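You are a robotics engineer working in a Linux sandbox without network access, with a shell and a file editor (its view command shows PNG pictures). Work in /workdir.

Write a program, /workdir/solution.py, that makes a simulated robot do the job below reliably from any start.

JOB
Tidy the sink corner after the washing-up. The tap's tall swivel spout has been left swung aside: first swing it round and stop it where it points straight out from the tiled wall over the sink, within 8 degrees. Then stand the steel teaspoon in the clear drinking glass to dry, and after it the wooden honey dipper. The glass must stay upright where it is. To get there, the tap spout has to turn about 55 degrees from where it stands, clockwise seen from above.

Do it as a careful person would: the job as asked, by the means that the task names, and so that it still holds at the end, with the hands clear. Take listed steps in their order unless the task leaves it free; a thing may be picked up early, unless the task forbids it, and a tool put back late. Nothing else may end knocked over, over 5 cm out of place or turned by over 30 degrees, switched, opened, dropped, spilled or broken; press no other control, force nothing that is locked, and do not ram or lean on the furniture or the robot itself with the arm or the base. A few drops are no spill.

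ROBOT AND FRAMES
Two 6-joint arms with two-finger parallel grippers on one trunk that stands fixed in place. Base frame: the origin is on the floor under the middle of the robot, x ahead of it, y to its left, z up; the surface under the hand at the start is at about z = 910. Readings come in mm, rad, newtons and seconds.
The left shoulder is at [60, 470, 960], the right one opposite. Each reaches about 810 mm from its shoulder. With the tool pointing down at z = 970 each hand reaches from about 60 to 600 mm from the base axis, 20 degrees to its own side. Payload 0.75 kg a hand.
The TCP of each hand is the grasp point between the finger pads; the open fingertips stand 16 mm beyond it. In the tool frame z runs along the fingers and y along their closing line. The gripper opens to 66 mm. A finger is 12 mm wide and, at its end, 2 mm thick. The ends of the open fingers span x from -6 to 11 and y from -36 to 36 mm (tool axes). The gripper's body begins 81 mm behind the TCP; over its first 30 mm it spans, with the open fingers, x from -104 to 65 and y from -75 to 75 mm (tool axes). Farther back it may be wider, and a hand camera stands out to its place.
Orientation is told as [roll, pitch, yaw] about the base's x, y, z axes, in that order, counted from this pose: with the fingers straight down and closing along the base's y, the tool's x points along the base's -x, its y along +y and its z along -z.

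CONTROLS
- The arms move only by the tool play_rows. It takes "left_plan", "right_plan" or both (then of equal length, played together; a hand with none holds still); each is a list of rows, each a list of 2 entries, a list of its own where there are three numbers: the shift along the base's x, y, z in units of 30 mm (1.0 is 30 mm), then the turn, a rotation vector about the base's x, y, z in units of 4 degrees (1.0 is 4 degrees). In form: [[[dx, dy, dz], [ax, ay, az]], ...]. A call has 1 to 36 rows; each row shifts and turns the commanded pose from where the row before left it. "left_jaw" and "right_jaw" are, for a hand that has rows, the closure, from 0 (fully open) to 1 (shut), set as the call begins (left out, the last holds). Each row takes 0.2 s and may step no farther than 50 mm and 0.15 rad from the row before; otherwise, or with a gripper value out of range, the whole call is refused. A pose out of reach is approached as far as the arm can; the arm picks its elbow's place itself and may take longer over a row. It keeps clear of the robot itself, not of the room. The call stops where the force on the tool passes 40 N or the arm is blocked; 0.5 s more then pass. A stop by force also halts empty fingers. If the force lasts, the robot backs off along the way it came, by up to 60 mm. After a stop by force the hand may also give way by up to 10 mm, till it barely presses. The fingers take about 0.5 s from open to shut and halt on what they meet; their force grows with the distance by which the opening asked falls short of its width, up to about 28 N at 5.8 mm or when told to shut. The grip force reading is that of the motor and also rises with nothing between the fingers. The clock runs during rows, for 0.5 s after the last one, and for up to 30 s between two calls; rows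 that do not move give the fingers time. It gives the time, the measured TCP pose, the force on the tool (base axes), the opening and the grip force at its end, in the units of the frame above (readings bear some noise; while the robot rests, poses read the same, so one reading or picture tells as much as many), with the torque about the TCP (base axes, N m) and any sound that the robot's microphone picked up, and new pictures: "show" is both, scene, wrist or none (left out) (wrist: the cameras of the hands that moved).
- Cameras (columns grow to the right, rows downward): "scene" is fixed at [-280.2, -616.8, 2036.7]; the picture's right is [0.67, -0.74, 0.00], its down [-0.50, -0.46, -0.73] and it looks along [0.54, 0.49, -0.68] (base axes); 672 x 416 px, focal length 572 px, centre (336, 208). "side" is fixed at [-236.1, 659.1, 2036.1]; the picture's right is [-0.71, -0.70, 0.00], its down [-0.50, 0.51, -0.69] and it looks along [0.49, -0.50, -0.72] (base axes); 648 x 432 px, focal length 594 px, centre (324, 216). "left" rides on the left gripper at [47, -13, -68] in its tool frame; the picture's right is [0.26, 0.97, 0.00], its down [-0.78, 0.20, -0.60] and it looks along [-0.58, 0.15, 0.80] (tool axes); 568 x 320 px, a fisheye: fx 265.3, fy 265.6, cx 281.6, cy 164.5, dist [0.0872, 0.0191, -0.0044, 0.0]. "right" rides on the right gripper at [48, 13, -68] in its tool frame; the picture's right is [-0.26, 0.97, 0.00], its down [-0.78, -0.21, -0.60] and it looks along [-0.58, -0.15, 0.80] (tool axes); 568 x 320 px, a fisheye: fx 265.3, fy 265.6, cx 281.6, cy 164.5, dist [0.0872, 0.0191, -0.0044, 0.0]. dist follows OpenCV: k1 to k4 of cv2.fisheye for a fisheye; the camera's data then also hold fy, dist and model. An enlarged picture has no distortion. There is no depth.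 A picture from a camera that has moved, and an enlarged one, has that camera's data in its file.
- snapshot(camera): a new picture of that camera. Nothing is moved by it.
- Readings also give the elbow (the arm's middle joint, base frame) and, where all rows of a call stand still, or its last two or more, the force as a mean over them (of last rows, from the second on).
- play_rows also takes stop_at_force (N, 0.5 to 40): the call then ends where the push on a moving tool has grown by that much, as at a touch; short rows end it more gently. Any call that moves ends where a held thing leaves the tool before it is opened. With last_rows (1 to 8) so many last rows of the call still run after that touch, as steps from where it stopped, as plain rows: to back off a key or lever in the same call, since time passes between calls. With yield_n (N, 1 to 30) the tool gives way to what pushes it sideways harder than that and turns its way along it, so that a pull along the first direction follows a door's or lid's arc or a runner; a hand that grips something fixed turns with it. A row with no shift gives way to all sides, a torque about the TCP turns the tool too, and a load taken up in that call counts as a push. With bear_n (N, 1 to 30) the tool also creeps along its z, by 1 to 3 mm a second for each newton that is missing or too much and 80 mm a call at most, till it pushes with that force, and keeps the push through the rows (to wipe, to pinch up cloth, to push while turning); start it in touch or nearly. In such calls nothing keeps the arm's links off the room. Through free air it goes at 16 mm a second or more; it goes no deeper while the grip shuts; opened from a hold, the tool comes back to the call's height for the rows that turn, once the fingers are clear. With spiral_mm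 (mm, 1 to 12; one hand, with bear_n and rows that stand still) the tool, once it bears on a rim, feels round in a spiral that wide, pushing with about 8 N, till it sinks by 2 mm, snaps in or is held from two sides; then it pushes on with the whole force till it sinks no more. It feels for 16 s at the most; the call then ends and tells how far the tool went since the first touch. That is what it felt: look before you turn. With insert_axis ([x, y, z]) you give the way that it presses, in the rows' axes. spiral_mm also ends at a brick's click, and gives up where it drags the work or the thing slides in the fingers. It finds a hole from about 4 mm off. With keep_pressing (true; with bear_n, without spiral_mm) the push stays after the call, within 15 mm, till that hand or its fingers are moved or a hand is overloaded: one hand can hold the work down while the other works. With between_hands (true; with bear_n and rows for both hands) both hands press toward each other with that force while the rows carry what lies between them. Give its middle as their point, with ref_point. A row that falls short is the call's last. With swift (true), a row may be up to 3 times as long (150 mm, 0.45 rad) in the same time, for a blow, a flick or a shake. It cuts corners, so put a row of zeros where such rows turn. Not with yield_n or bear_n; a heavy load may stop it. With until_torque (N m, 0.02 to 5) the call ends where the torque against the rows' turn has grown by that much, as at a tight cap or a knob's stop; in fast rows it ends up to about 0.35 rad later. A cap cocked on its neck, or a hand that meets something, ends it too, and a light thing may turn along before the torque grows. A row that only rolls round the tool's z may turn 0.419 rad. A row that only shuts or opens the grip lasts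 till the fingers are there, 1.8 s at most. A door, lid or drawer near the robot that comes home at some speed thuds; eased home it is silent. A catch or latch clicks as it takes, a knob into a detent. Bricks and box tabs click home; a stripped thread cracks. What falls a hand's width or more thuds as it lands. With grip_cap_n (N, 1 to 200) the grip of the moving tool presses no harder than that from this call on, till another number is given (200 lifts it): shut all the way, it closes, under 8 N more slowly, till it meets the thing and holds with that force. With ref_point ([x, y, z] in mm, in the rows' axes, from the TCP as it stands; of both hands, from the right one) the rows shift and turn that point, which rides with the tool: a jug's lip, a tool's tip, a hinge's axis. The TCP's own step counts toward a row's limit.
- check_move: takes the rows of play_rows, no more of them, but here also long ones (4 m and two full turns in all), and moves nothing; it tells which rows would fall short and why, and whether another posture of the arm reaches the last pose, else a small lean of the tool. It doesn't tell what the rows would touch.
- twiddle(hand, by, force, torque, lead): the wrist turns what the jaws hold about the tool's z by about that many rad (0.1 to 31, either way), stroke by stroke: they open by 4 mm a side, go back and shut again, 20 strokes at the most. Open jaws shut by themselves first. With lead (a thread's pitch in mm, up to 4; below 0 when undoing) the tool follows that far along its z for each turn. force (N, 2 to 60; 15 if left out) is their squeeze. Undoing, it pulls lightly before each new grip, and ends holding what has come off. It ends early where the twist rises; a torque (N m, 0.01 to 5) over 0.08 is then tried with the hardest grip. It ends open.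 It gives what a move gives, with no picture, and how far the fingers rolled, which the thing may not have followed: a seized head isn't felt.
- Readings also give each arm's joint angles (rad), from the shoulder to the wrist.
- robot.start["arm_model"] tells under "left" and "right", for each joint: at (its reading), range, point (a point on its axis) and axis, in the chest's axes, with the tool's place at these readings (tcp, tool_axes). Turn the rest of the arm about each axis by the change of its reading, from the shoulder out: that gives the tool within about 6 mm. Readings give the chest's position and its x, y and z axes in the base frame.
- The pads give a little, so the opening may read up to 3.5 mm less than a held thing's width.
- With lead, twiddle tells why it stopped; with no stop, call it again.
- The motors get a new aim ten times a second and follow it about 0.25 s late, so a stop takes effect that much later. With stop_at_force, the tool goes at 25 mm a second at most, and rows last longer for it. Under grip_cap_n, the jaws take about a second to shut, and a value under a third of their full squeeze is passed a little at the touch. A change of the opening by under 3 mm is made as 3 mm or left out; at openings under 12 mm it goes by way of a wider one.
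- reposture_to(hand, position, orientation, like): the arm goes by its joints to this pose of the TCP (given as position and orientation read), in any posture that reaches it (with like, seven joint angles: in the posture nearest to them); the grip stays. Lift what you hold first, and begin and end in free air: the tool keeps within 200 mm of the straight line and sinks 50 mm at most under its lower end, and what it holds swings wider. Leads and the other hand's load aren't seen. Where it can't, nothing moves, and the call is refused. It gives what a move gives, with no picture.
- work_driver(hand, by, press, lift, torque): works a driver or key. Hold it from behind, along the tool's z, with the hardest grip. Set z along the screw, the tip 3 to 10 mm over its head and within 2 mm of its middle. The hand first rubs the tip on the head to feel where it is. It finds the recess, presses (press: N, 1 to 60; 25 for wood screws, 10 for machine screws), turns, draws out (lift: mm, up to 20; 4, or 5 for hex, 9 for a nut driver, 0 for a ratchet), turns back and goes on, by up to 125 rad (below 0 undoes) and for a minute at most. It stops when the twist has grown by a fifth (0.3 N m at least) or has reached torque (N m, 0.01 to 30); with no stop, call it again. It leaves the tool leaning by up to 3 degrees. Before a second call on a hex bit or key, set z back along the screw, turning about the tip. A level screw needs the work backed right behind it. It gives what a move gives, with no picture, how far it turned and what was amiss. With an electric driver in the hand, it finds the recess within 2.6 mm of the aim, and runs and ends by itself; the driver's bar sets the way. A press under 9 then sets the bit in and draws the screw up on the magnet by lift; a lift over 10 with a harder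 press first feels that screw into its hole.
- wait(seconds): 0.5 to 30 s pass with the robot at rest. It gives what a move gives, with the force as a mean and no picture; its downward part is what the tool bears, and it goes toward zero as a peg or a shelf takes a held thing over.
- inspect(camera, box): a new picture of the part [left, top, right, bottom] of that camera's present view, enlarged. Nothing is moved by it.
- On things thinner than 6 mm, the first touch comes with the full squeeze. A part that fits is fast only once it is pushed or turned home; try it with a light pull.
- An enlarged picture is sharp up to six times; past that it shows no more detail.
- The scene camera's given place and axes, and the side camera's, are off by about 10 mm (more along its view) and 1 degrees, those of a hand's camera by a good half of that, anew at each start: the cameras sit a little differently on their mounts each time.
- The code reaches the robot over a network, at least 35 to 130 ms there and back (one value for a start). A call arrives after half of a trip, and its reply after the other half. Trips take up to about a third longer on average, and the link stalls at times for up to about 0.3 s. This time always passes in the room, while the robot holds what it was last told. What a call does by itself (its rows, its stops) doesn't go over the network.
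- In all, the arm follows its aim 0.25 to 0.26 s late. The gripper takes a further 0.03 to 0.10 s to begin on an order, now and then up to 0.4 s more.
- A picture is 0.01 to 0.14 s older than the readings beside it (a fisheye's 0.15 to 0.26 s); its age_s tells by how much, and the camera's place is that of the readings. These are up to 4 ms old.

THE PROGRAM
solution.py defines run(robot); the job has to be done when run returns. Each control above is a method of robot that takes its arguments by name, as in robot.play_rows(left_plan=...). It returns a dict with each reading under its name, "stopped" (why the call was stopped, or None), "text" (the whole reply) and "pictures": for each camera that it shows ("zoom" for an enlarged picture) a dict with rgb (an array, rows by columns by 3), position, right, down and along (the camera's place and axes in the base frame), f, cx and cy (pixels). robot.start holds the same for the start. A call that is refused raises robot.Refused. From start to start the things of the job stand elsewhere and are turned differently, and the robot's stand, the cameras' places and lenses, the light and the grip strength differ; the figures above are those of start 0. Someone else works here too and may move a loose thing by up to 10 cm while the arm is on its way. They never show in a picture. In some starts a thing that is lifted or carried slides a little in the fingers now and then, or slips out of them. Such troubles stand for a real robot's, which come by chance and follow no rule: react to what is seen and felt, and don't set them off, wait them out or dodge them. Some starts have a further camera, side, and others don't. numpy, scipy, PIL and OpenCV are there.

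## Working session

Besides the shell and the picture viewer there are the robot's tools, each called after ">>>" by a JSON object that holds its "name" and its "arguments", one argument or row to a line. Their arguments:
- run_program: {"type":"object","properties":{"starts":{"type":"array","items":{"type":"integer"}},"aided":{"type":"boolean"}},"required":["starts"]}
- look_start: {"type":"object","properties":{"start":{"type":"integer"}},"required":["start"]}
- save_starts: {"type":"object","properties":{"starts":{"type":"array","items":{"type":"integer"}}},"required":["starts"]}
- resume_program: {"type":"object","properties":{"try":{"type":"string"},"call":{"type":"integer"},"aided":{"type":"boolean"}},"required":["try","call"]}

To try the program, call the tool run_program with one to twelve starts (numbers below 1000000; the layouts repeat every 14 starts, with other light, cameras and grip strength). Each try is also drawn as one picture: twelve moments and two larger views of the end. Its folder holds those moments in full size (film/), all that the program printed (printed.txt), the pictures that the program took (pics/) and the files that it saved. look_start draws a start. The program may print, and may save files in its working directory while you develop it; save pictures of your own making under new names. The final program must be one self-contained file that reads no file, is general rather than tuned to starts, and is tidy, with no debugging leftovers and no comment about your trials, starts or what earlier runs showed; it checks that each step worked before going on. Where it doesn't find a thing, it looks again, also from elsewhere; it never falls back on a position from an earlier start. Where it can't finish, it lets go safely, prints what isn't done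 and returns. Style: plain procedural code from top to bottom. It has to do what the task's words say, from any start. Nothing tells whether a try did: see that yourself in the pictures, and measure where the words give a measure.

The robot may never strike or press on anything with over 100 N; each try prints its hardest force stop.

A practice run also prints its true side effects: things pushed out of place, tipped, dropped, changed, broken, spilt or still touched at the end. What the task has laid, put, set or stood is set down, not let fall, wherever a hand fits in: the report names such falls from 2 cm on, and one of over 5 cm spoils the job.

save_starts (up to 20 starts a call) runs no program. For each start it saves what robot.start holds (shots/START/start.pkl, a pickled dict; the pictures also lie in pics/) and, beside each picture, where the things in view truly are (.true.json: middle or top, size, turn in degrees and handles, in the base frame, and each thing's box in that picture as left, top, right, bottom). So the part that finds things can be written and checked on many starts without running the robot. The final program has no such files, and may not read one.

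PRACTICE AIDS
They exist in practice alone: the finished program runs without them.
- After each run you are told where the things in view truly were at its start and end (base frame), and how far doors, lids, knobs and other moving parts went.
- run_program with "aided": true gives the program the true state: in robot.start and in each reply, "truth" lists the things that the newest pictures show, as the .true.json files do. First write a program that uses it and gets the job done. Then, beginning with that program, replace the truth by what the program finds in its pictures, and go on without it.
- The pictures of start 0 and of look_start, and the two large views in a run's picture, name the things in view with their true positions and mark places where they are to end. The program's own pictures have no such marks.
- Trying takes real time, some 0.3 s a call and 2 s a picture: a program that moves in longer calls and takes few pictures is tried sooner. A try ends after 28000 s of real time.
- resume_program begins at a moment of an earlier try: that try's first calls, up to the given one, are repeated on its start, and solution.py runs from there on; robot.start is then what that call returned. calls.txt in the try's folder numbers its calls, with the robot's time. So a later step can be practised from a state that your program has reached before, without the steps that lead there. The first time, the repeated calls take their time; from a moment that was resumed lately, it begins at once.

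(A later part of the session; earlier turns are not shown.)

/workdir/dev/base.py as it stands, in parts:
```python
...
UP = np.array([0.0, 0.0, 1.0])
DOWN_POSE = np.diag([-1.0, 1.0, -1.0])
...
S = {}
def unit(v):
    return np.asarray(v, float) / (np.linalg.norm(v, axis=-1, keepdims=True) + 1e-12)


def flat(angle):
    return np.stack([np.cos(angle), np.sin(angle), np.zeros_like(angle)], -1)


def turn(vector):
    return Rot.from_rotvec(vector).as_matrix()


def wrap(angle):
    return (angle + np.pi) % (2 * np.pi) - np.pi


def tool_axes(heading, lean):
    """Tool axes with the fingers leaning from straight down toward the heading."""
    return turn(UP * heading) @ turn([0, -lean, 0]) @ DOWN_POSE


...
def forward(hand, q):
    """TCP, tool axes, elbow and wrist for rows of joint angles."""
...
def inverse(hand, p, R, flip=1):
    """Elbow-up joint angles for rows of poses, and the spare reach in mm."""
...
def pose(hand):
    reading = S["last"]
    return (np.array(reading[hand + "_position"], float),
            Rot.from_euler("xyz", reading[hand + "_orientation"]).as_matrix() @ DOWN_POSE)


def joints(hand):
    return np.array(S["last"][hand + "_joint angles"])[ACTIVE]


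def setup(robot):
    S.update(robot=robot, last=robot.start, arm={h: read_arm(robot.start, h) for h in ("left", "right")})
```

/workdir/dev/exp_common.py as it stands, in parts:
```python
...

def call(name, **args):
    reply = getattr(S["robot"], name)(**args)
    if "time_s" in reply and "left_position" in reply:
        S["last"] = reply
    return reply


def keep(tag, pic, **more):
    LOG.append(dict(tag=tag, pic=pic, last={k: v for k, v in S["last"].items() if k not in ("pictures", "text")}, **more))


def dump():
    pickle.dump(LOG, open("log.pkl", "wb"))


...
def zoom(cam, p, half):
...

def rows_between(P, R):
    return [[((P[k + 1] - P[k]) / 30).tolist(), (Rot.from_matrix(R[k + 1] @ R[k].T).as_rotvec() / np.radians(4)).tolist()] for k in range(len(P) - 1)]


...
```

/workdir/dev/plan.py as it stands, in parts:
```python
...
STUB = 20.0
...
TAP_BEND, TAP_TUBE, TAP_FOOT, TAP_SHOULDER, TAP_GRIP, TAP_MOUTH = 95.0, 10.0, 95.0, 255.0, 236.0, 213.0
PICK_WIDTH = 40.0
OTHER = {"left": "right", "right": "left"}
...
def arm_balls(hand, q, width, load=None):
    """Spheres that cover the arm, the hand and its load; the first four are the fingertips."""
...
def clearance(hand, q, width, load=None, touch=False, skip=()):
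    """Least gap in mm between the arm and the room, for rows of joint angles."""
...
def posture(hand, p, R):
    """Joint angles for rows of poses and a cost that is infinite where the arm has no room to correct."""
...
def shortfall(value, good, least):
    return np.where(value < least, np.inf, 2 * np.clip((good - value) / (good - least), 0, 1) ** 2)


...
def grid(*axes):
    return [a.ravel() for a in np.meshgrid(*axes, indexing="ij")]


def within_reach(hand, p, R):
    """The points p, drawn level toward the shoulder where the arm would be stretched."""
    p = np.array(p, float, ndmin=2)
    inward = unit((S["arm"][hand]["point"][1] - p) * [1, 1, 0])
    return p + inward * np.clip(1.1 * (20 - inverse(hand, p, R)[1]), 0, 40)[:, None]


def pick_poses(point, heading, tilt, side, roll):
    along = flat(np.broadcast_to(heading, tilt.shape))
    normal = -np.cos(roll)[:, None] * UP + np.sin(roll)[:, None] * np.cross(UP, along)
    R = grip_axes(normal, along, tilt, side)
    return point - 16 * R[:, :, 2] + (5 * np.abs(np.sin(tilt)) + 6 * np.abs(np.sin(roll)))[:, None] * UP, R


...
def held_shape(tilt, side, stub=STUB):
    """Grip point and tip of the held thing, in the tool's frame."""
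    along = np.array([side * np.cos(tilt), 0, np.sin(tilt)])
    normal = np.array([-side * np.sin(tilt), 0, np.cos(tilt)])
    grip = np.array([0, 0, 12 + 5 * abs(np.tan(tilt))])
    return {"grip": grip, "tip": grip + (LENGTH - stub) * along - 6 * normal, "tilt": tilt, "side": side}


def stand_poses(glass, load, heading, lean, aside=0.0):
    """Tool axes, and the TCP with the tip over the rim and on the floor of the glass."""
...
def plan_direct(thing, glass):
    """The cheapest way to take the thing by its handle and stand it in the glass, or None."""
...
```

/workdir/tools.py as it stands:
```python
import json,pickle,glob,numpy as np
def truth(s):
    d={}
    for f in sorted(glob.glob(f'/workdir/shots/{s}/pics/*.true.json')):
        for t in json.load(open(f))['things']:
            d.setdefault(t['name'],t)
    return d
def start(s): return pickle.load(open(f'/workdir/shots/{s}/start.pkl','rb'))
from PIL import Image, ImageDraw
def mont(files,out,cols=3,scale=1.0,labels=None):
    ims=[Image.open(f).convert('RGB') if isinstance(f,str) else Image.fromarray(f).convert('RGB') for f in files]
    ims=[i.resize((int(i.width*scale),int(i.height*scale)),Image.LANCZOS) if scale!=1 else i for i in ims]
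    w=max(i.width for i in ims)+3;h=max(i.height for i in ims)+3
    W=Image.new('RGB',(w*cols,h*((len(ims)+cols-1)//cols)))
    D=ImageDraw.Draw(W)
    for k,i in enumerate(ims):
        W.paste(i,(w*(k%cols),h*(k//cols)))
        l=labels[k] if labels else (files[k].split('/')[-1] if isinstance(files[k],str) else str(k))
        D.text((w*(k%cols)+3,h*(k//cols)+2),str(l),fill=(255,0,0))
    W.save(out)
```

```bash
cd /workdir; cat > dev/move.py <<'E'


class Trouble(Exception):
    pass


def call(name, **args):
    reply = getattr(S["robot"], name)(**args)
    if "left_position" in reply:
        S["last"] = reply
    return reply


def play(hand, p, R, **args):
    """Play the steps between the given poses; returns why the arm stopped, if it did."""
    shifts = np.diff(p, axis=0) / 30
    turns = Rot.from_matrix(R[1:] @ R[:-1].transpose(0, 2, 1)).as_rotvec() / np.radians(4)
    rows = [[a.tolist(), b.tolist()] for a, b in zip(shifts, turns)]
    for k in range(0, len(rows), 36):
        stopped = call("play_rows", **{hand + "_plan": rows[k:k + 36]}, **args)["stopped"]
        if stopped:
            return stopped
    return None


def eased(n):
    t = np.linspace(0, 1, n + 1)
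    return 0.5 * t + 0.25 * (1 - np.cos(np.pi * t))


def shift(hand, by, spin=(0, 0, 0), step=15.0, **args):
    n = int(max(1, np.ceil(np.linalg.norm(by) / step), np.ceil(np.linalg.norm(spin) / 0.07)))
    t = eased(n)[:, None]
    return play(hand, t * by, turn(t * spin), **args)


def slide(hand, p, R=None, within=3.0, tries=3, step=15.0):
    """Go straight to a pose, and make up for what the soft joints leave over."""
    for _ in range(tries):
        here, axes = pose(hand)
        spin = np.zeros(3) if R is None else Rot.from_matrix(R @ axes.T).as_rotvec()
        if np.linalg.norm(p - here) < within and np.linalg.norm(spin) < 0.035:
            break
        stopped = shift(hand, p - here, spin, step)
        if stopped:
            raise Trouble("the %s arm was stopped: %s" % (hand, stopped))


def jaws(hand, width, rows=3, **args):
    call("play_rows", **{hand + "_plan": [[[0, 0, 0], [0, 0, 0]]] * rows, hand + "_jaw": float(1 - width / 66)}, **args)


def route(hand, goal, load):
    """Joint angles to pass on the way to the goal, as directly as the room allows."""
    start, width = joints(hand), S["last"][hand + "_width"]
    ends = np.array([start, goal])
    need = min(25, clearance(hand, ends, width, load, skip=(load["name"],) if load else ()).min() - 2)
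    p, R = forward(hand, ends)[:2]
    inward = unit((S["arm"][hand]["point"][1] - p) * [1, 1, 0])
    vias = [[None], [None]]
    for k in (0, 1):
        for up, back in ((50, 20), (100, 50), (0, 80), (150, 110), (60, 170)):
            q, cost = posture(hand, within_reach(hand, p[k] + up * UP + back * inward[k], R[k]), R[k])
            if np.isfinite(cost[0]) and np.abs(q[0] - ends[k]).max() < 1.3:
                vias[k].append(q[0])
    ways = [np.array([q for q in (start, a, b, goal) if q is not None]) for a in vias[0] for b in vias[1]]
    ways.sort(key=lambda way: np.abs(np.diff(way[:, :3], axis=0)).sum())
    best = None
    for way in ways:
        q = np.concatenate([np.linspace(a, b, 25) for a, b in zip(way, way[1:])])
        gap = clearance(hand, q, width, load, skip=(load["name"],) if load else ()).min()
        if gap >= need:
            return way
        if best is None or gap > best[0]:
            best = gap, way
    if best[0] < min(need, 8):
        raise Trouble("no clear way for the %s arm" % hand)
    return best[1]


def travel(hand, p, R, load=None):
    """Go to a pose by the joints, clear of the room."""
    goal = inverse(hand, p, R)[0][0]
    way = route(hand, goal, load)
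    q = [way[0][None]]
    for a, b in zip(way, way[1:]):
        tcp, axes = forward(hand, np.linspace(a, b, 21))[:2]
        longest = np.linalg.norm(np.diff(tcp, axis=0), axis=1).max() / (24 if load else 34)
        widest = Rot.from_matrix(axes[1:] @ axes[:-1].transpose(0, 2, 1)).magnitude().max() / 0.1
        n = int(np.ceil(max(20 * longest, 20 * widest, np.abs(b - a).max() / 0.14, 1)))
        q.append(a + eased(n)[1:, None] * (b - a))
    stopped = play(hand, *forward(hand, np.concatenate(q))[:2])
    if stopped:
        raise Trouble("the %s arm was stopped: %s" % (hand, stopped))
    if np.linalg.norm(pose(hand)[0] - p) > 45:
        raise Trouble("the %s arm did not get where it was sent" % hand)
    slide(hand, p, R, within=6, tries=1)


def view_poses(hand, target, heading, dip, distance, angle):
    """Poses from which the hand camera has the target between the fingers, at the angle from the tool's z."""
    R = turn(heading[:, None] * UP) @ turn((dip + angle - np.pi / 2)[:, None] * [0, 1.0, 0]) @ DOWN_POSE
    sight = np.cos(dip)[:, None] * flat(heading) - np.sin(dip)[:, None] * UP
    return target - distance[:, None] * sight - R @ [47.0, 0, -68.0], R


def plan_watch(hand, glass, busy, across):
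    """A pose for the free hand from which it sees the glass from the side, clear of the busy arm's postures."""
    out = glass - S["arm"][hand]["point"][1]
    off, dip, distance = grid(np.radians(np.arange(-45, 46, 9.0)), np.radians([34.0, 42, 50]), np.arange(270.0, 460, 30))
    heading = np.arctan2(out[1], out[0]) + off
    p, R = view_poses(hand, glass + 105 * UP, heading, dip, distance, np.radians(26))
    q, cost = posture(hand, p, R)
    cost += shortfall(clearance(hand, q, 66, skip=("arm",)), 45, 22)
    mine, my_sizes = arm_balls(hand, q, 66)
    theirs, their_sizes = arm_balls(OTHER[hand], busy, 66)
    gap = np.full(len(q), np.inf)
    for point, size in zip(theirs.reshape(-1, 3), np.tile(their_sizes, len(busy))):
        gap = np.minimum(gap, (np.linalg.norm(mine - point, axis=-1) - my_sizes).min(1) - size)
    cost += shortfall(gap, 80, 45) + (distance - 270) / 120 + ((dip - np.radians(42)) / 0.25) ** 2
    cost += ((np.abs(wrap(heading - across)) - np.radians(100)) / np.radians(35)) ** 2
    k = np.argmin(cost)
    if not np.isfinite(cost[k]):
        raise Trouble("no place from which to watch the glass")
    return p[k], R[k]


def touch_down(hand, expected):
    """Lower the fingertips until they stop following, and ease off; returns the TCP's height there."""
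    heights = [pose(hand)[0][2]]
    while heights[-1] > expected - 22:
        if shift(hand, -3 * UP):
            break
        heights.append(pose(hand)[0][2])
        print("   z", heights[-1], S["last"][hand + "_force"])
        if len(heights) > 2 and heights[-3] - heights[-1] < 1.2 and heights[-1] < expected + 16:
            shift(hand, 3 * UP)
            return heights[-1]
        if len(heights) > 24:
            break
    raise Trouble("the fingers did not find the counter")
E
python3 - <<'E'
s=open('/workdir/dev/exp_common.py').read()
a=s.index('def call');b=s.index('def keep'); s=s[:a]+s[b:]
s=s[:s.index('def rows_between')]
s+='''
def hzoom(hand, box):
    return call("inspect", camera=hand, box=box)["pictures"]["zoom"]

def snap(cam):
    r = call("snapshot", camera=cam)
    return r["pictures"][cam]

def truth():
    r = call("snapshot", camera="scene")
    for t in r["truth"]:
        S.setdefault("T", {})[t["name"]] = t
    return S["T"]
'''
open('/workdir/dev/exp_common.py','w').write(s)
E
cat > dev/e2.py <<'E'

def thing_of(n):
    T = truth()
    h = np.radians(T[n]['yaw']); c = np.array(T[n]['centre']); c[2] = 910
    S['posts'][n] = [(*(c + t * flat(h))[:2], 14, 934) for t in (-55, -20, 20, 55)]
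    return dict(name=n, heading=h, end=c - 70 * flat(h))

def do_tap():
    hand = "left"
    foot, swing = S["tap"]
    grip = foot + 190 * flat(swing) + TAP_GRIP * UP
    out = grip - S["arm"][hand]["point"][1]
    head = np.arctan2(out[1], out[0]) + 0.15
    R = tool_axes(head, np.radians(68))
    travel(hand, grip - 110 * R[:, 2], R)
    keep("tap_far", snap(hand)); keep("tap_far_z", hzoom(hand, [150, 0, 420, 320]))
    slide(hand, grip - 45 * R[:, 2], R)
    keep("tap_near", snap(hand))
    slide(hand, grip + 2 * R[:, 2], R)
    keep("tap_in", snap(hand))
    jaws(hand, 0, rows=6, grip_cap_n=10)
    print("tap width", S["last"]["left_width"], pose(hand)[0] - grip, S["last"]["left_force"])
    keep("tap_grip", snap(hand))
    p0 = pose(hand)[0]
    for part in range(3):
        t = np.linspace(part / 3, (part + 1) / 3, 9)
        P = 190 * flat(swing + t * (np.pi - swing))
        play(hand, P, turn(-0.3 * t[:, None] * UP))
        print("lag", pose(hand)[0] - p0 - (P[-1] - 190 * flat(swing)), S["last"]["left_force"], S["last"]["left_width"], truth()["tap spout"]["now"])
    jaws(hand, 66, grip_cap_n=200)
    S["tap"] = (foot, np.pi)
    p, R = pose(hand)
    slide(hand, p - 90 * R[:, 2], tries=1)
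    keep("tap_after", snap(hand)); keep("tap_after_z", hzoom(hand, [150, 0, 420, 320]))
    keep("tap_scene", zoom("scene", foot + [-90, 0, 200], 230))
    print("tap now", truth()["tap spout"]["now"])

def run(robot):
    setup(robot)
    S["T"] = {t["name"]: t for t in robot.start["truth"]}
    T = truth()
    y0 = T['tap spout']['pivot'][1]
    g = np.array(T['tumbler']['centre']); g[2] = 910
    S.update(wall=830., facing=np.array(0.), tap=(np.array([778, y0, 910.]), np.pi + np.radians(55)),
             posts={'glass': [(g[0], g[1], 40, 1002)], 'by': [(768, y0 - 540, 36, 1075), (735, y0 - 540, 25, 1075), (708, y0 - 400, 50, 942)]})
    home = {h: pose(h) for h in OTHER}
    try:
        keep("wide", zoom("scene", [480, -80, 920], 260))
        do_tap()
        travel("left", *home["left"])
        aside = 0.0
        for n in ("teaspoon", "honey dipper"):
            thing_of("honey dipper")
            th = thing_of(n)
            plan = plan_direct(th, g)
            if plan is None:
                print("no plan"); break
            hand = plan["hand"]; eye = OTHER[hand]
            print(n, hand, np.degrees([plan["tilt"], plan["heading"], plan["lean"]]), plan["side"])
            load = dict(held_shape(plan["tilt"], plan["side"]), name=n)
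            A = lambda k: np.array([plan[k]])
            p, R = pick_poses(th["end"] + STUB * flat(th["heading"]), th["heading"], A("tilt"), A("side"), A("roll"))
            p, R = p[0], R[0]
            if n != "teaspoon":
                aside = 14 * np.cross(UP, first) * (1 if np.cross(UP, first) @ flat(plan["heading"]) <= 0 else -1) - 3 * first + 36 * np.tan(plan["lean"]) * flat(plan["heading"])
            R2, over, low = [a[0] for a in stand_poses(g, load, A("heading"), A("lean"), aside)]
            first = flat(plan["heading"])
            travel(eye, *plan_watch(eye, g, np.array([plan["q"], plan["q2"], inverse(hand, low, R2)[0][0]]), plan["heading"]))
            keep("eye_before", snap(eye), glass=g); keep("eye_before_z", hzoom(eye, [170, 20, 400, 280]), glass=g)
            centre = th["end"] + 60 * flat(th["heading"])
            look = within_reach(hand, centre - R @ ([47, 0, -68] + 200 * np.array([-np.sin(0.42), 0, np.cos(0.42)])), R)[0]
            travel(hand, look, R)
            keep("look", snap(hand), th=th, plan=plan)
            th = thing_of(n)
            p = pick_poses(th["end"] + STUB * flat(th["heading"]), th["heading"], A("tilt"), A("side"), A("roll"))[0][0]
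            slide(hand, p + 45 * UP, R, tries=1)
            jaws(hand, PICK_WIDTH)
            slide(hand, p + 20 * UP, R)
            keep("hover", snap(hand), th=th, plan=plan)
            z = touch_down(hand, p[2])
            print("touch", z - p[2], pose(hand)[0] - p)
            keep("down", snap(hand), th=th, plan=plan)
            jaws(hand, 0, rows=4)
            print("width", S["last"][hand + "_width"], S["last"][hand + "_grip_force"])
            keep("closed", snap(hand))
            slide(hand, within_reach(hand, pose(hand)[0] + 70 * UP, R)[0], tries=1)
            print("width", S["last"][hand + "_width"])
            keep("lifted", snap(hand))
            del S["posts"][n]
            travel(hand, over + 15 * UP, R2, load)
            slide(hand, over, R2)
            print("width", S["last"][hand + "_width"], pose(hand)[0] - over)
            keep("over", snap(hand)); keep("eye_over", snap(eye), glass=g, load=load, hand=hand); keep("eye_over_z", hzoom(eye, [170, 20, 400, 280]), glass=g, load=load, hand=hand)
            for cam in ("scene", "side"):
                keep(cam + "_over", zoom(cam, g + 110 * UP, 130), glass=g, load=load, hand=hand)
            tt = truth()[n]; pp, RR = pose(hand)
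            print("held truth", tt["centre"], tt.get("tilt"), tt.get("yaw"), "model", pp + RR @ (load["tip"] + 70 * unit(load["grip"] - load["tip"])))
            slide(hand, low + 25 * UP, R2, tries=1, step=8)
            slide(hand, low, R2, step=5)
            keep("eye_low_z", hzoom(eye, [170, 20, 400, 280]), glass=g, load=load, hand=hand)
            tt = truth()[n]; pp, RR = pose(hand)
            print("low truth", tt["centre"], tt.get("tilt"), tt.get("foot_top_z"), "model", pp + RR @ (load["tip"] + 70 * unit(load["grip"] - load["tip"])))
            jaws(hand, 36, rows=4)
            slide(hand, pose(hand)[0] - 50 * R2[:, 2] + 30 * UP, tries=1)
            keep("eye_after_z", hzoom(eye, [170, 20, 400, 280]), glass=g)
            print("after", truth()[n], truth()["tumbler"]["centre"])
            S["posts"]["stood"] = [(*(g + t * first)[:2], 8, 1002 + t - 20) for t in (40, 55, 65)]
            jaws(hand, 66)
            travel(hand, *home[hand])
            keep("scene_after", zoom("scene", g + 60 * UP, 110), glass=g)
            travel(eye, *home[eye])
    except Trouble as e:
        print("TROUBLE", e)
    finally:
        dump()
E
cat dev/base.py dev/plan.py dev/move.py dev/exp_common.py dev/e2.py > solution.py
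```

```text
(no output)
```

>>> {"name": "run_program", "arguments": {
  "starts": [0],
  "aided": true
}}

```text
start 0: the program ran to its end; ended at 143 s after 138 calls; force stops 0; side effects: none; picture: runs/005_start0/film.png
truly, at the start (base frame, mm): tap spout middle [733.0, 231.0, 1182.0], turned to 55.0 degrees (shut 0.0, open 60.0); teaspoon middle [283.0, -112.0, 917.0], turned -109.0 degrees; tumbler middle [438.0, -77.0, 956.0], turned -24.0 degrees; honey dipper middle [435.0, -266.0, 922.0], turned -173.0 degrees; tea towel middle [488.0, -423.0, 913.0], its own corners [[313.0, -321.0, 911.0], [316.0, -326.0, 913.0], [322.0, -324.0, 914.0], [327.0, -324.0, 916.0]], 27% lying open; mini oven timer dial middle [411.0, 733.0, 1004.0], turned to 0.0 degrees (shut 0.0, open 270.0)
truly, at the end (base frame, mm): tap spout middle [700.0, 300.0, 1182.0], turned to -3.4 degrees (shut 0.0, open 60.0); teaspoon middle [438.0, -63.0, 977.0], turned -107.0 degrees; tumbler middle [438.0, -77.0, 956.0], turned -24.0 degrees; honey dipper middle [451.0, -61.0, 984.0], turned -80.0 degrees; tea towel middle [488.0, -423.0, 913.0], its own corners [[313.0, -321.0, 911.0], [316.0, -326.0, 913.0], [322.0, -324.0, 914.0], [327.0, -324.0, 916.0]], 27% lying open
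truly, parts that move: tap spout turns from 0 (shut) to 60 (open) degrees: 55 at the start, -3.4 to 55 on the way, -3.4 at the end; mini oven timer dial turns from 0 (shut) to 270 (open) degrees: 0 at the start, 0 to 0 on the way, 0 at the end; tap lever turns from 0 (shut) to 40 (open) degrees: 0 at the start, 0 to 0 on the way, 0 at the end; washing-up liquid pump slides from 0 (shut) to 13 (open) mm: -0 at the start, -0 to -0 on the way, -0 at the end; mini oven temperature dial turns from 0 (shut) to 270 (open) degrees: 0 at the start, 0 to 0 on the way, 0 at the end
tap width 22.1 [ 1.4 -2.4  0.4] [-19.9, 11.6, -2.0]
lag [ 3.7 -3.9 -8.3] [18.2, -14.2, 9.8] 20.2 36.9
lag [ 3.5 -6.7 -9.4] [15.4, -8.3, 3.1] 19.7 17.9
lag [ 5.6 -0.3 -9.1] [13.9, -5.9, 1.6] 19.2 -3.3
tap now -3.4
teaspoon right [10.  70.1 24. ] 1.0
   z 943.5 [3.3, 3.9, 5.7]
   z 940.1 [2.4, 4.1, 6.1]
   z 937.5 [2.1, 3.7, 5.9]
   z 933.8 [2.5, 3.5, 6.4]
   z 931.3 [2.2, 3.6, 6.8]
   z 928.0 [2.2, 3.9, 4.8]
   z 926.0 [1.6, 2.7, 8.3]
   z 925.8 [7.8, 12.5, 17.1]
   z 925.8 [5.6, 10.8, 19.8]
touch -0.8251649365299727 [-0.2  0.5 -0.8]
width 8.2 28.0
width 8.2
width 8.2 [ 0.3  2.3 -3.8]
held truth [451.0, -47.0, 1082.0] 66 -101.0 model [ 448.9  -44.9 1082.7]
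low truth [445.0, -67.0, 984.0] 65 [917.0, 1051.0] model [443.  -64.2 984.4]
after {'name': 'teaspoon', 'centre': [443.0, -64.0, 977.0], 'size': [140.0, 29.0, 14.0], 'yaw': -99.0, 'tilt': 55, 'foot_top_z': [915.0, 1040.0], 'handles': [[445.0, -53.0, 993.0]]} [438.0, -77.0, 956.0]
honey dipper right [20.  70.1 12. ] 1.0
   z 942.7 [11.5, 6.1, 5.1]
   z 940.5 [4.7, 2.6, 2.6]
   z 936.0 [12.9, 5.5, 4.5]
   z 935.4 [9.5, 4.5, 5.3]
   z 932.1 [9.1, 4.4, 5.4]
   z 928.3 [10.3, 4.8, 5.1]
   z 926.2 [22.2, 9.8, 12.2]
   z 926.1 [17.4, 8.8, 15.5]
   z 926.1 [18.5, 8.0, 16.9]
touch -0.6451826492027521 [ 0.9  0.9 -0.6]
width 7.4 27.7
width 7.4
width 7.4 [-1.1  0.7 -2.8]
held truth [443.0, -69.0, 1088.0] 78 -96.0 model [ 442.6  -59.7 1088.9]
low truth [457.0, -77.0, 990.0] 78 [919.0, 1062.0] model [456.7 -68.9 991.9]
after {'name': 'honey dipper', 'centre': [451.0, -61.0, 984.0], 'size': [140.0, 24.0, 24.0], 'yaw': -80.0, 'tilt': 67, 'foot_top_z': [914.0, 1054.0]} [438.0, -77.0, 956.0]
```

```bash
cd /workdir; cat >> tools.py <<'E'
def log(run):
    f=glob.glob(f'/workdir/runs/{run}*/log.pkl')[0]
    return [l for l in pickle.load(open(f,'rb')) if l['pic'] is not None]
def show(run,tags=None,cols=4,scale=0.8,out='/workdir/pics/m.png'):
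    L=[l for l in log(run) if tags is None or any(l['tag'].startswith(t) for t in tags)]
    mont([l['pic']['rgb'] for l in L],out,cols,scale,labels=[l['tag'] for l in L])
E
python3 -c "
from tools import *
show('005',['tap_far','tap_near','tap_in','tap_grip','tap_after','look','hover','down','lifted'],4,0.75)
show('005',['eye_before_z','eye_over_z','eye_low_z','eye_after_z','scene_over','scene_after'],4,0.75,'pics/m2.png')"
```

```text
(no output)
```

View /workdir/pics/m.png

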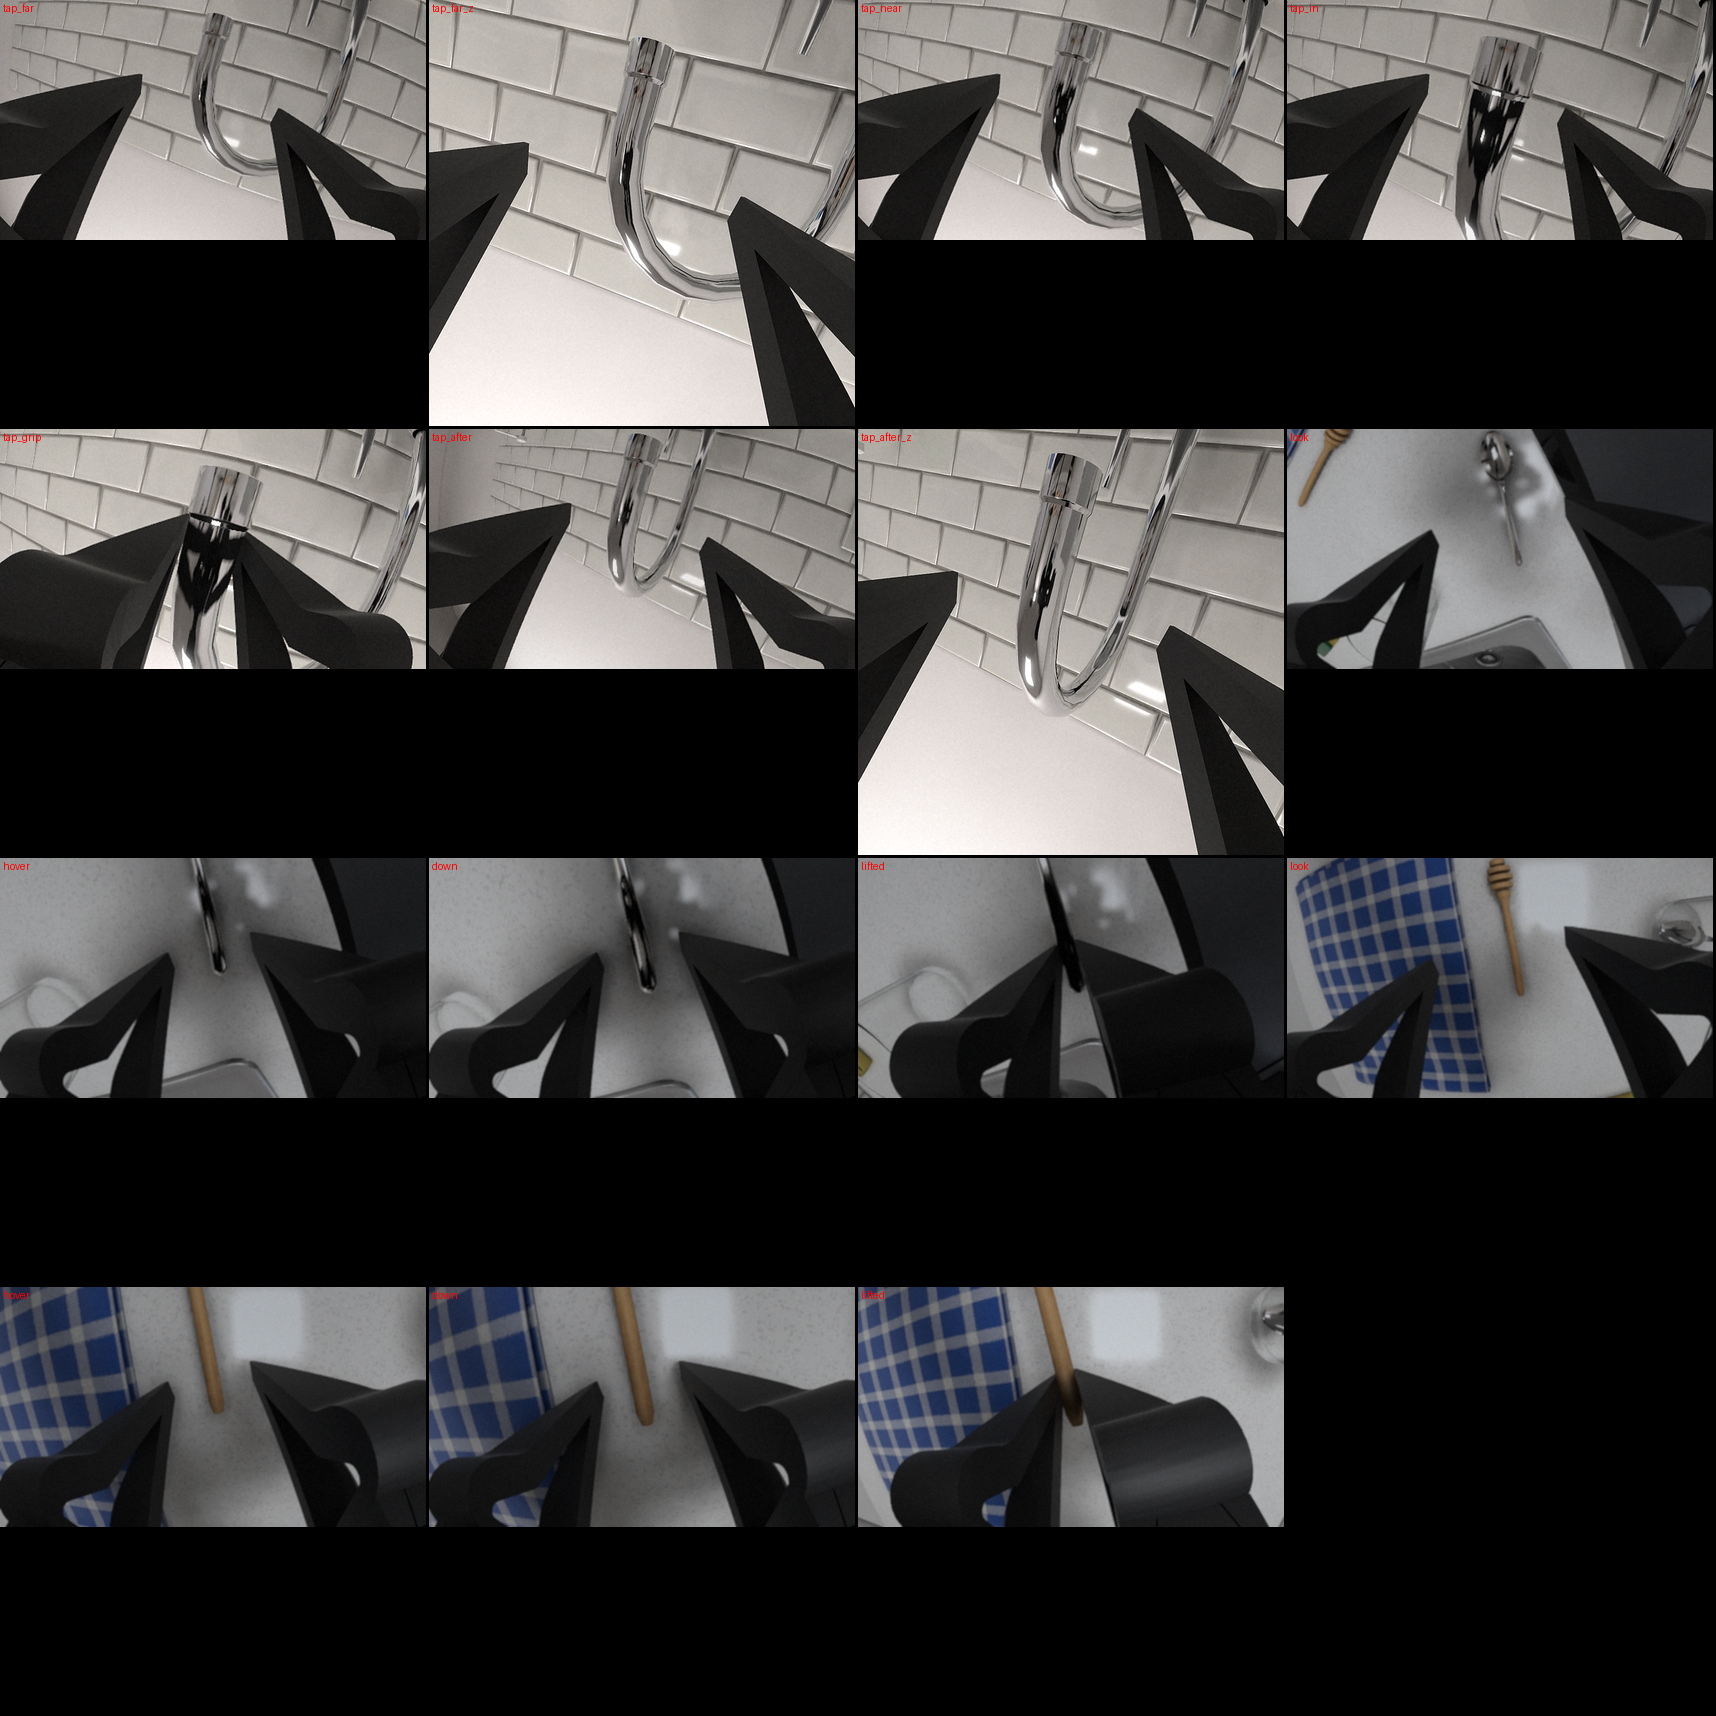

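View /workdir/pics/m2.png

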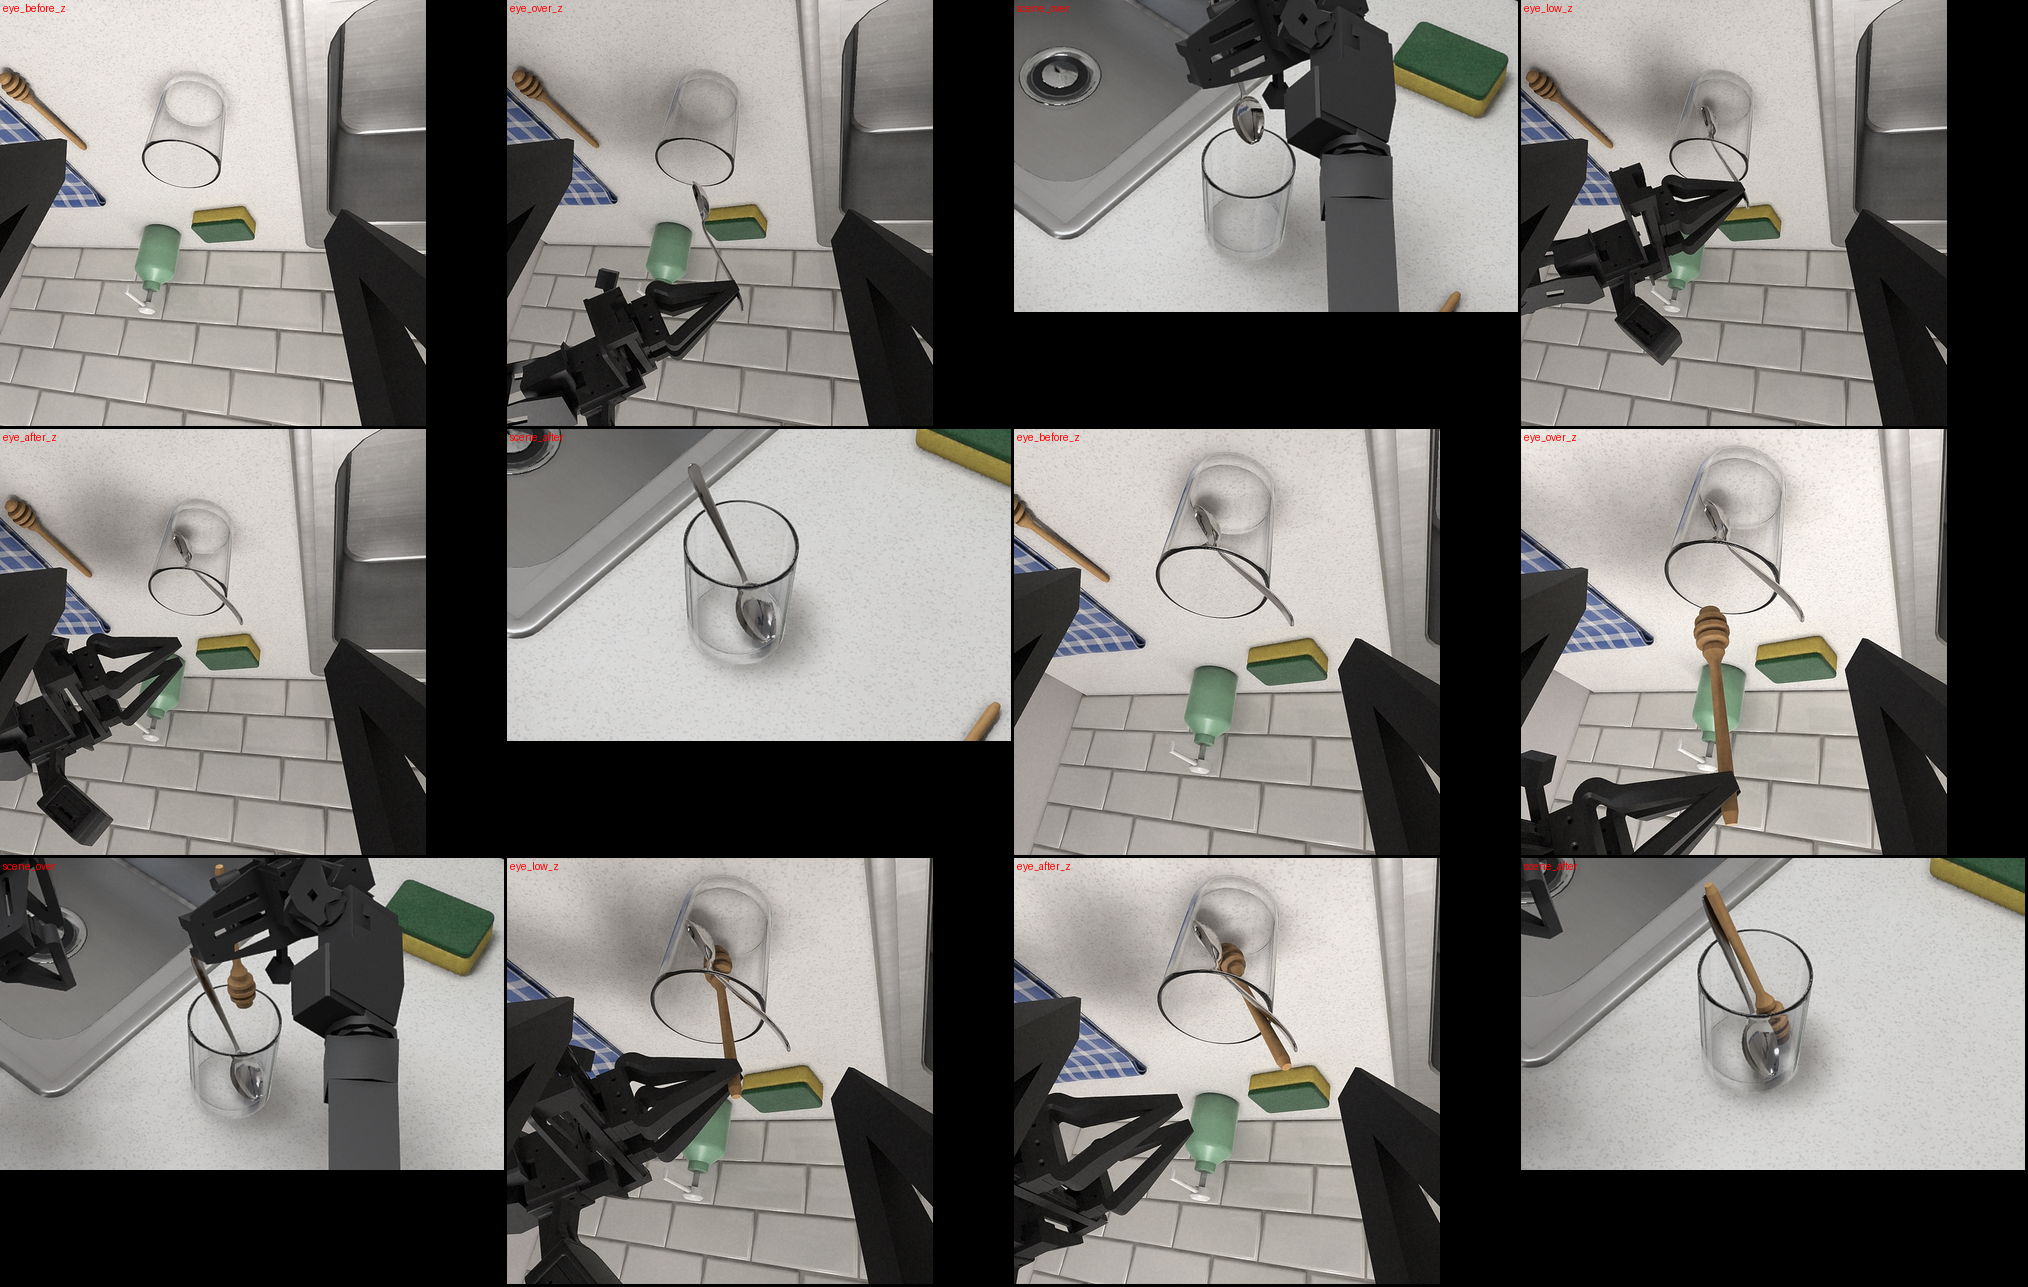

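```bash
cd /workdir; python3 - <<'E'
s=open('dev/move.py').read()
s=s.replace('''        print("   z", heights[-1], S["last"][hand + "_force"])\n''','')
s=s.replace('def plan_watch(hand, glass, busy, across):','def plan_watch(hand, glass, busy, across, dips=(34, 42, 50)):').replace('np.radians([34.0, 42, 50])','np.radians(dips)').replace('((dip - np.radians(42)) / 0.25) ** 2','((dip - np.radians(np.mean(dips))) / 0.25) ** 2')
open('dev/move.py','w').write(s)
s=open('dev/e2.py').read()
s=s.replace('print(','note(')
s='''
NOTES = []
BOX = [124, 0, 444, 320]
def note(*a):
    NOTES.append(" ".join(str(x) for x in a))
def hz(hand):
    r = call("inspect", camera=hand, box=BOX)
    for t in r["truth"]:
        S["T"][t["name"]] = t
    S["Tnow"] = r["truth"]
    return r["pictures"]["zoom"]
_keep = keep
def keep(tag, pic, **more):
    _keep(tag, pic, T=dict(S["T"]), **more)
'''+s
s=s.replace('keep("tap_far", snap(hand)); keep("tap_far_z", hzoom(hand, [150, 0, 420, 320]))','keep("tap_far", hz(hand)); keep("tap_far_fish", snap(hand))')
s=s.replace('keep("tap_after", snap(hand)); keep("tap_after_z", hzoom(hand, [150, 0, 420, 320]))','keep("tap_after", hz(hand)); keep("tap_after_fish", snap(hand))')
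s=s.replace('keep("eye_before", snap(eye), glass=g); keep("eye_before_z", hzoom(eye, [170, 20, 400, 280]), glass=g)','keep("eye_before", hz(eye), glass=g, eye=eye)')
s=s.replace('keep("over", snap(hand)); keep("eye_over", snap(eye), glass=g, load=load, hand=hand); keep("eye_over_z", hzoom(eye, [170, 20, 400, 280]), glass=g, load=load, hand=hand)',
'''keep("over", hz(hand), load=load, hand=hand); keep("eye_over", hz(eye), glass=g, load=load, hand=hand)
            first_eye = pose(eye)
            try:
                travel(eye, *plan_watch(eye, g, busy, plan["heading"], (55, 62, 69)))
                keep("eye_top", hz(eye), glass=g, load=load, hand=hand)
                travel(eye, *first_eye)
            except Trouble as e:
                note("no top", e)''')
s=s.replace('travel(eye, *plan_watch(eye, g, np.array([plan["q"], plan["q2"], inverse(hand, low, R2)[0][0]]), plan["heading"]))','busy = np.array([plan["q"], plan["q2"], inverse(hand, low, R2)[0][0]])\n            travel(eye, *plan_watch(eye, g, busy, plan["heading"], (18, 25, 32)))')
s=s.replace('hzoom(eye, [170, 20, 400, 280])','hz(eye)').replace('snap(hand), th=th','hz(hand), hand=hand, th=th').replace('keep("closed", snap(hand))','').replace('keep("lifted", snap(hand))','keep("lifted", hz(hand), hand=hand)')
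s=s.replace('keep("tap_near", snap(hand))','keep("tap_near", hz(hand))').replace('keep("tap_in", snap(hand))','').replace('keep("tap_grip", snap(hand))','')
s=s.replace('for cam in ("scene", "side"):','for cam in ("scene",):')
s=s.replace('keep("wide", zoom("scene", [480, -80, 920], 260))','keep("wide", zoom("scene", [480, -80, 920], 260)); keep("wide_side", zoom("side", [480, -80, 920], 260)); keep("tap_scene0", zoom("scene", S["tap"][0] + [-70, -50, 200], 230)); keep("cal_left", hz("left")); keep("cal_right", hz("right"))')
s=s.replace('''note("after", truth()[n], truth()["tumbler"]["centre"])''','''tt = truth(); note("after", tt[n]["centre"], tt[n]["tilt"], tt[n]["foot_top_z"], tt["tumbler"]["centre"])''')
s=s.replace('''            th = thing_of(n)
            p = pick_poses''','''            old = th; th = thing_of(n)
            if np.linalg.norm(old["end"] - th["end"]) > 5: note("MOVED", old, th)
            p = pick_poses''')
s=s.replace('        dump()','        dump(); open("notes.txt", "w").write("\\n".join(NOTES))')
open('dev/e2.py','w').write(s)
E
cat dev/base.py dev/plan.py dev/move.py dev/exp_common.py dev/e2.py > solution.py
```

```text
(no output)
```

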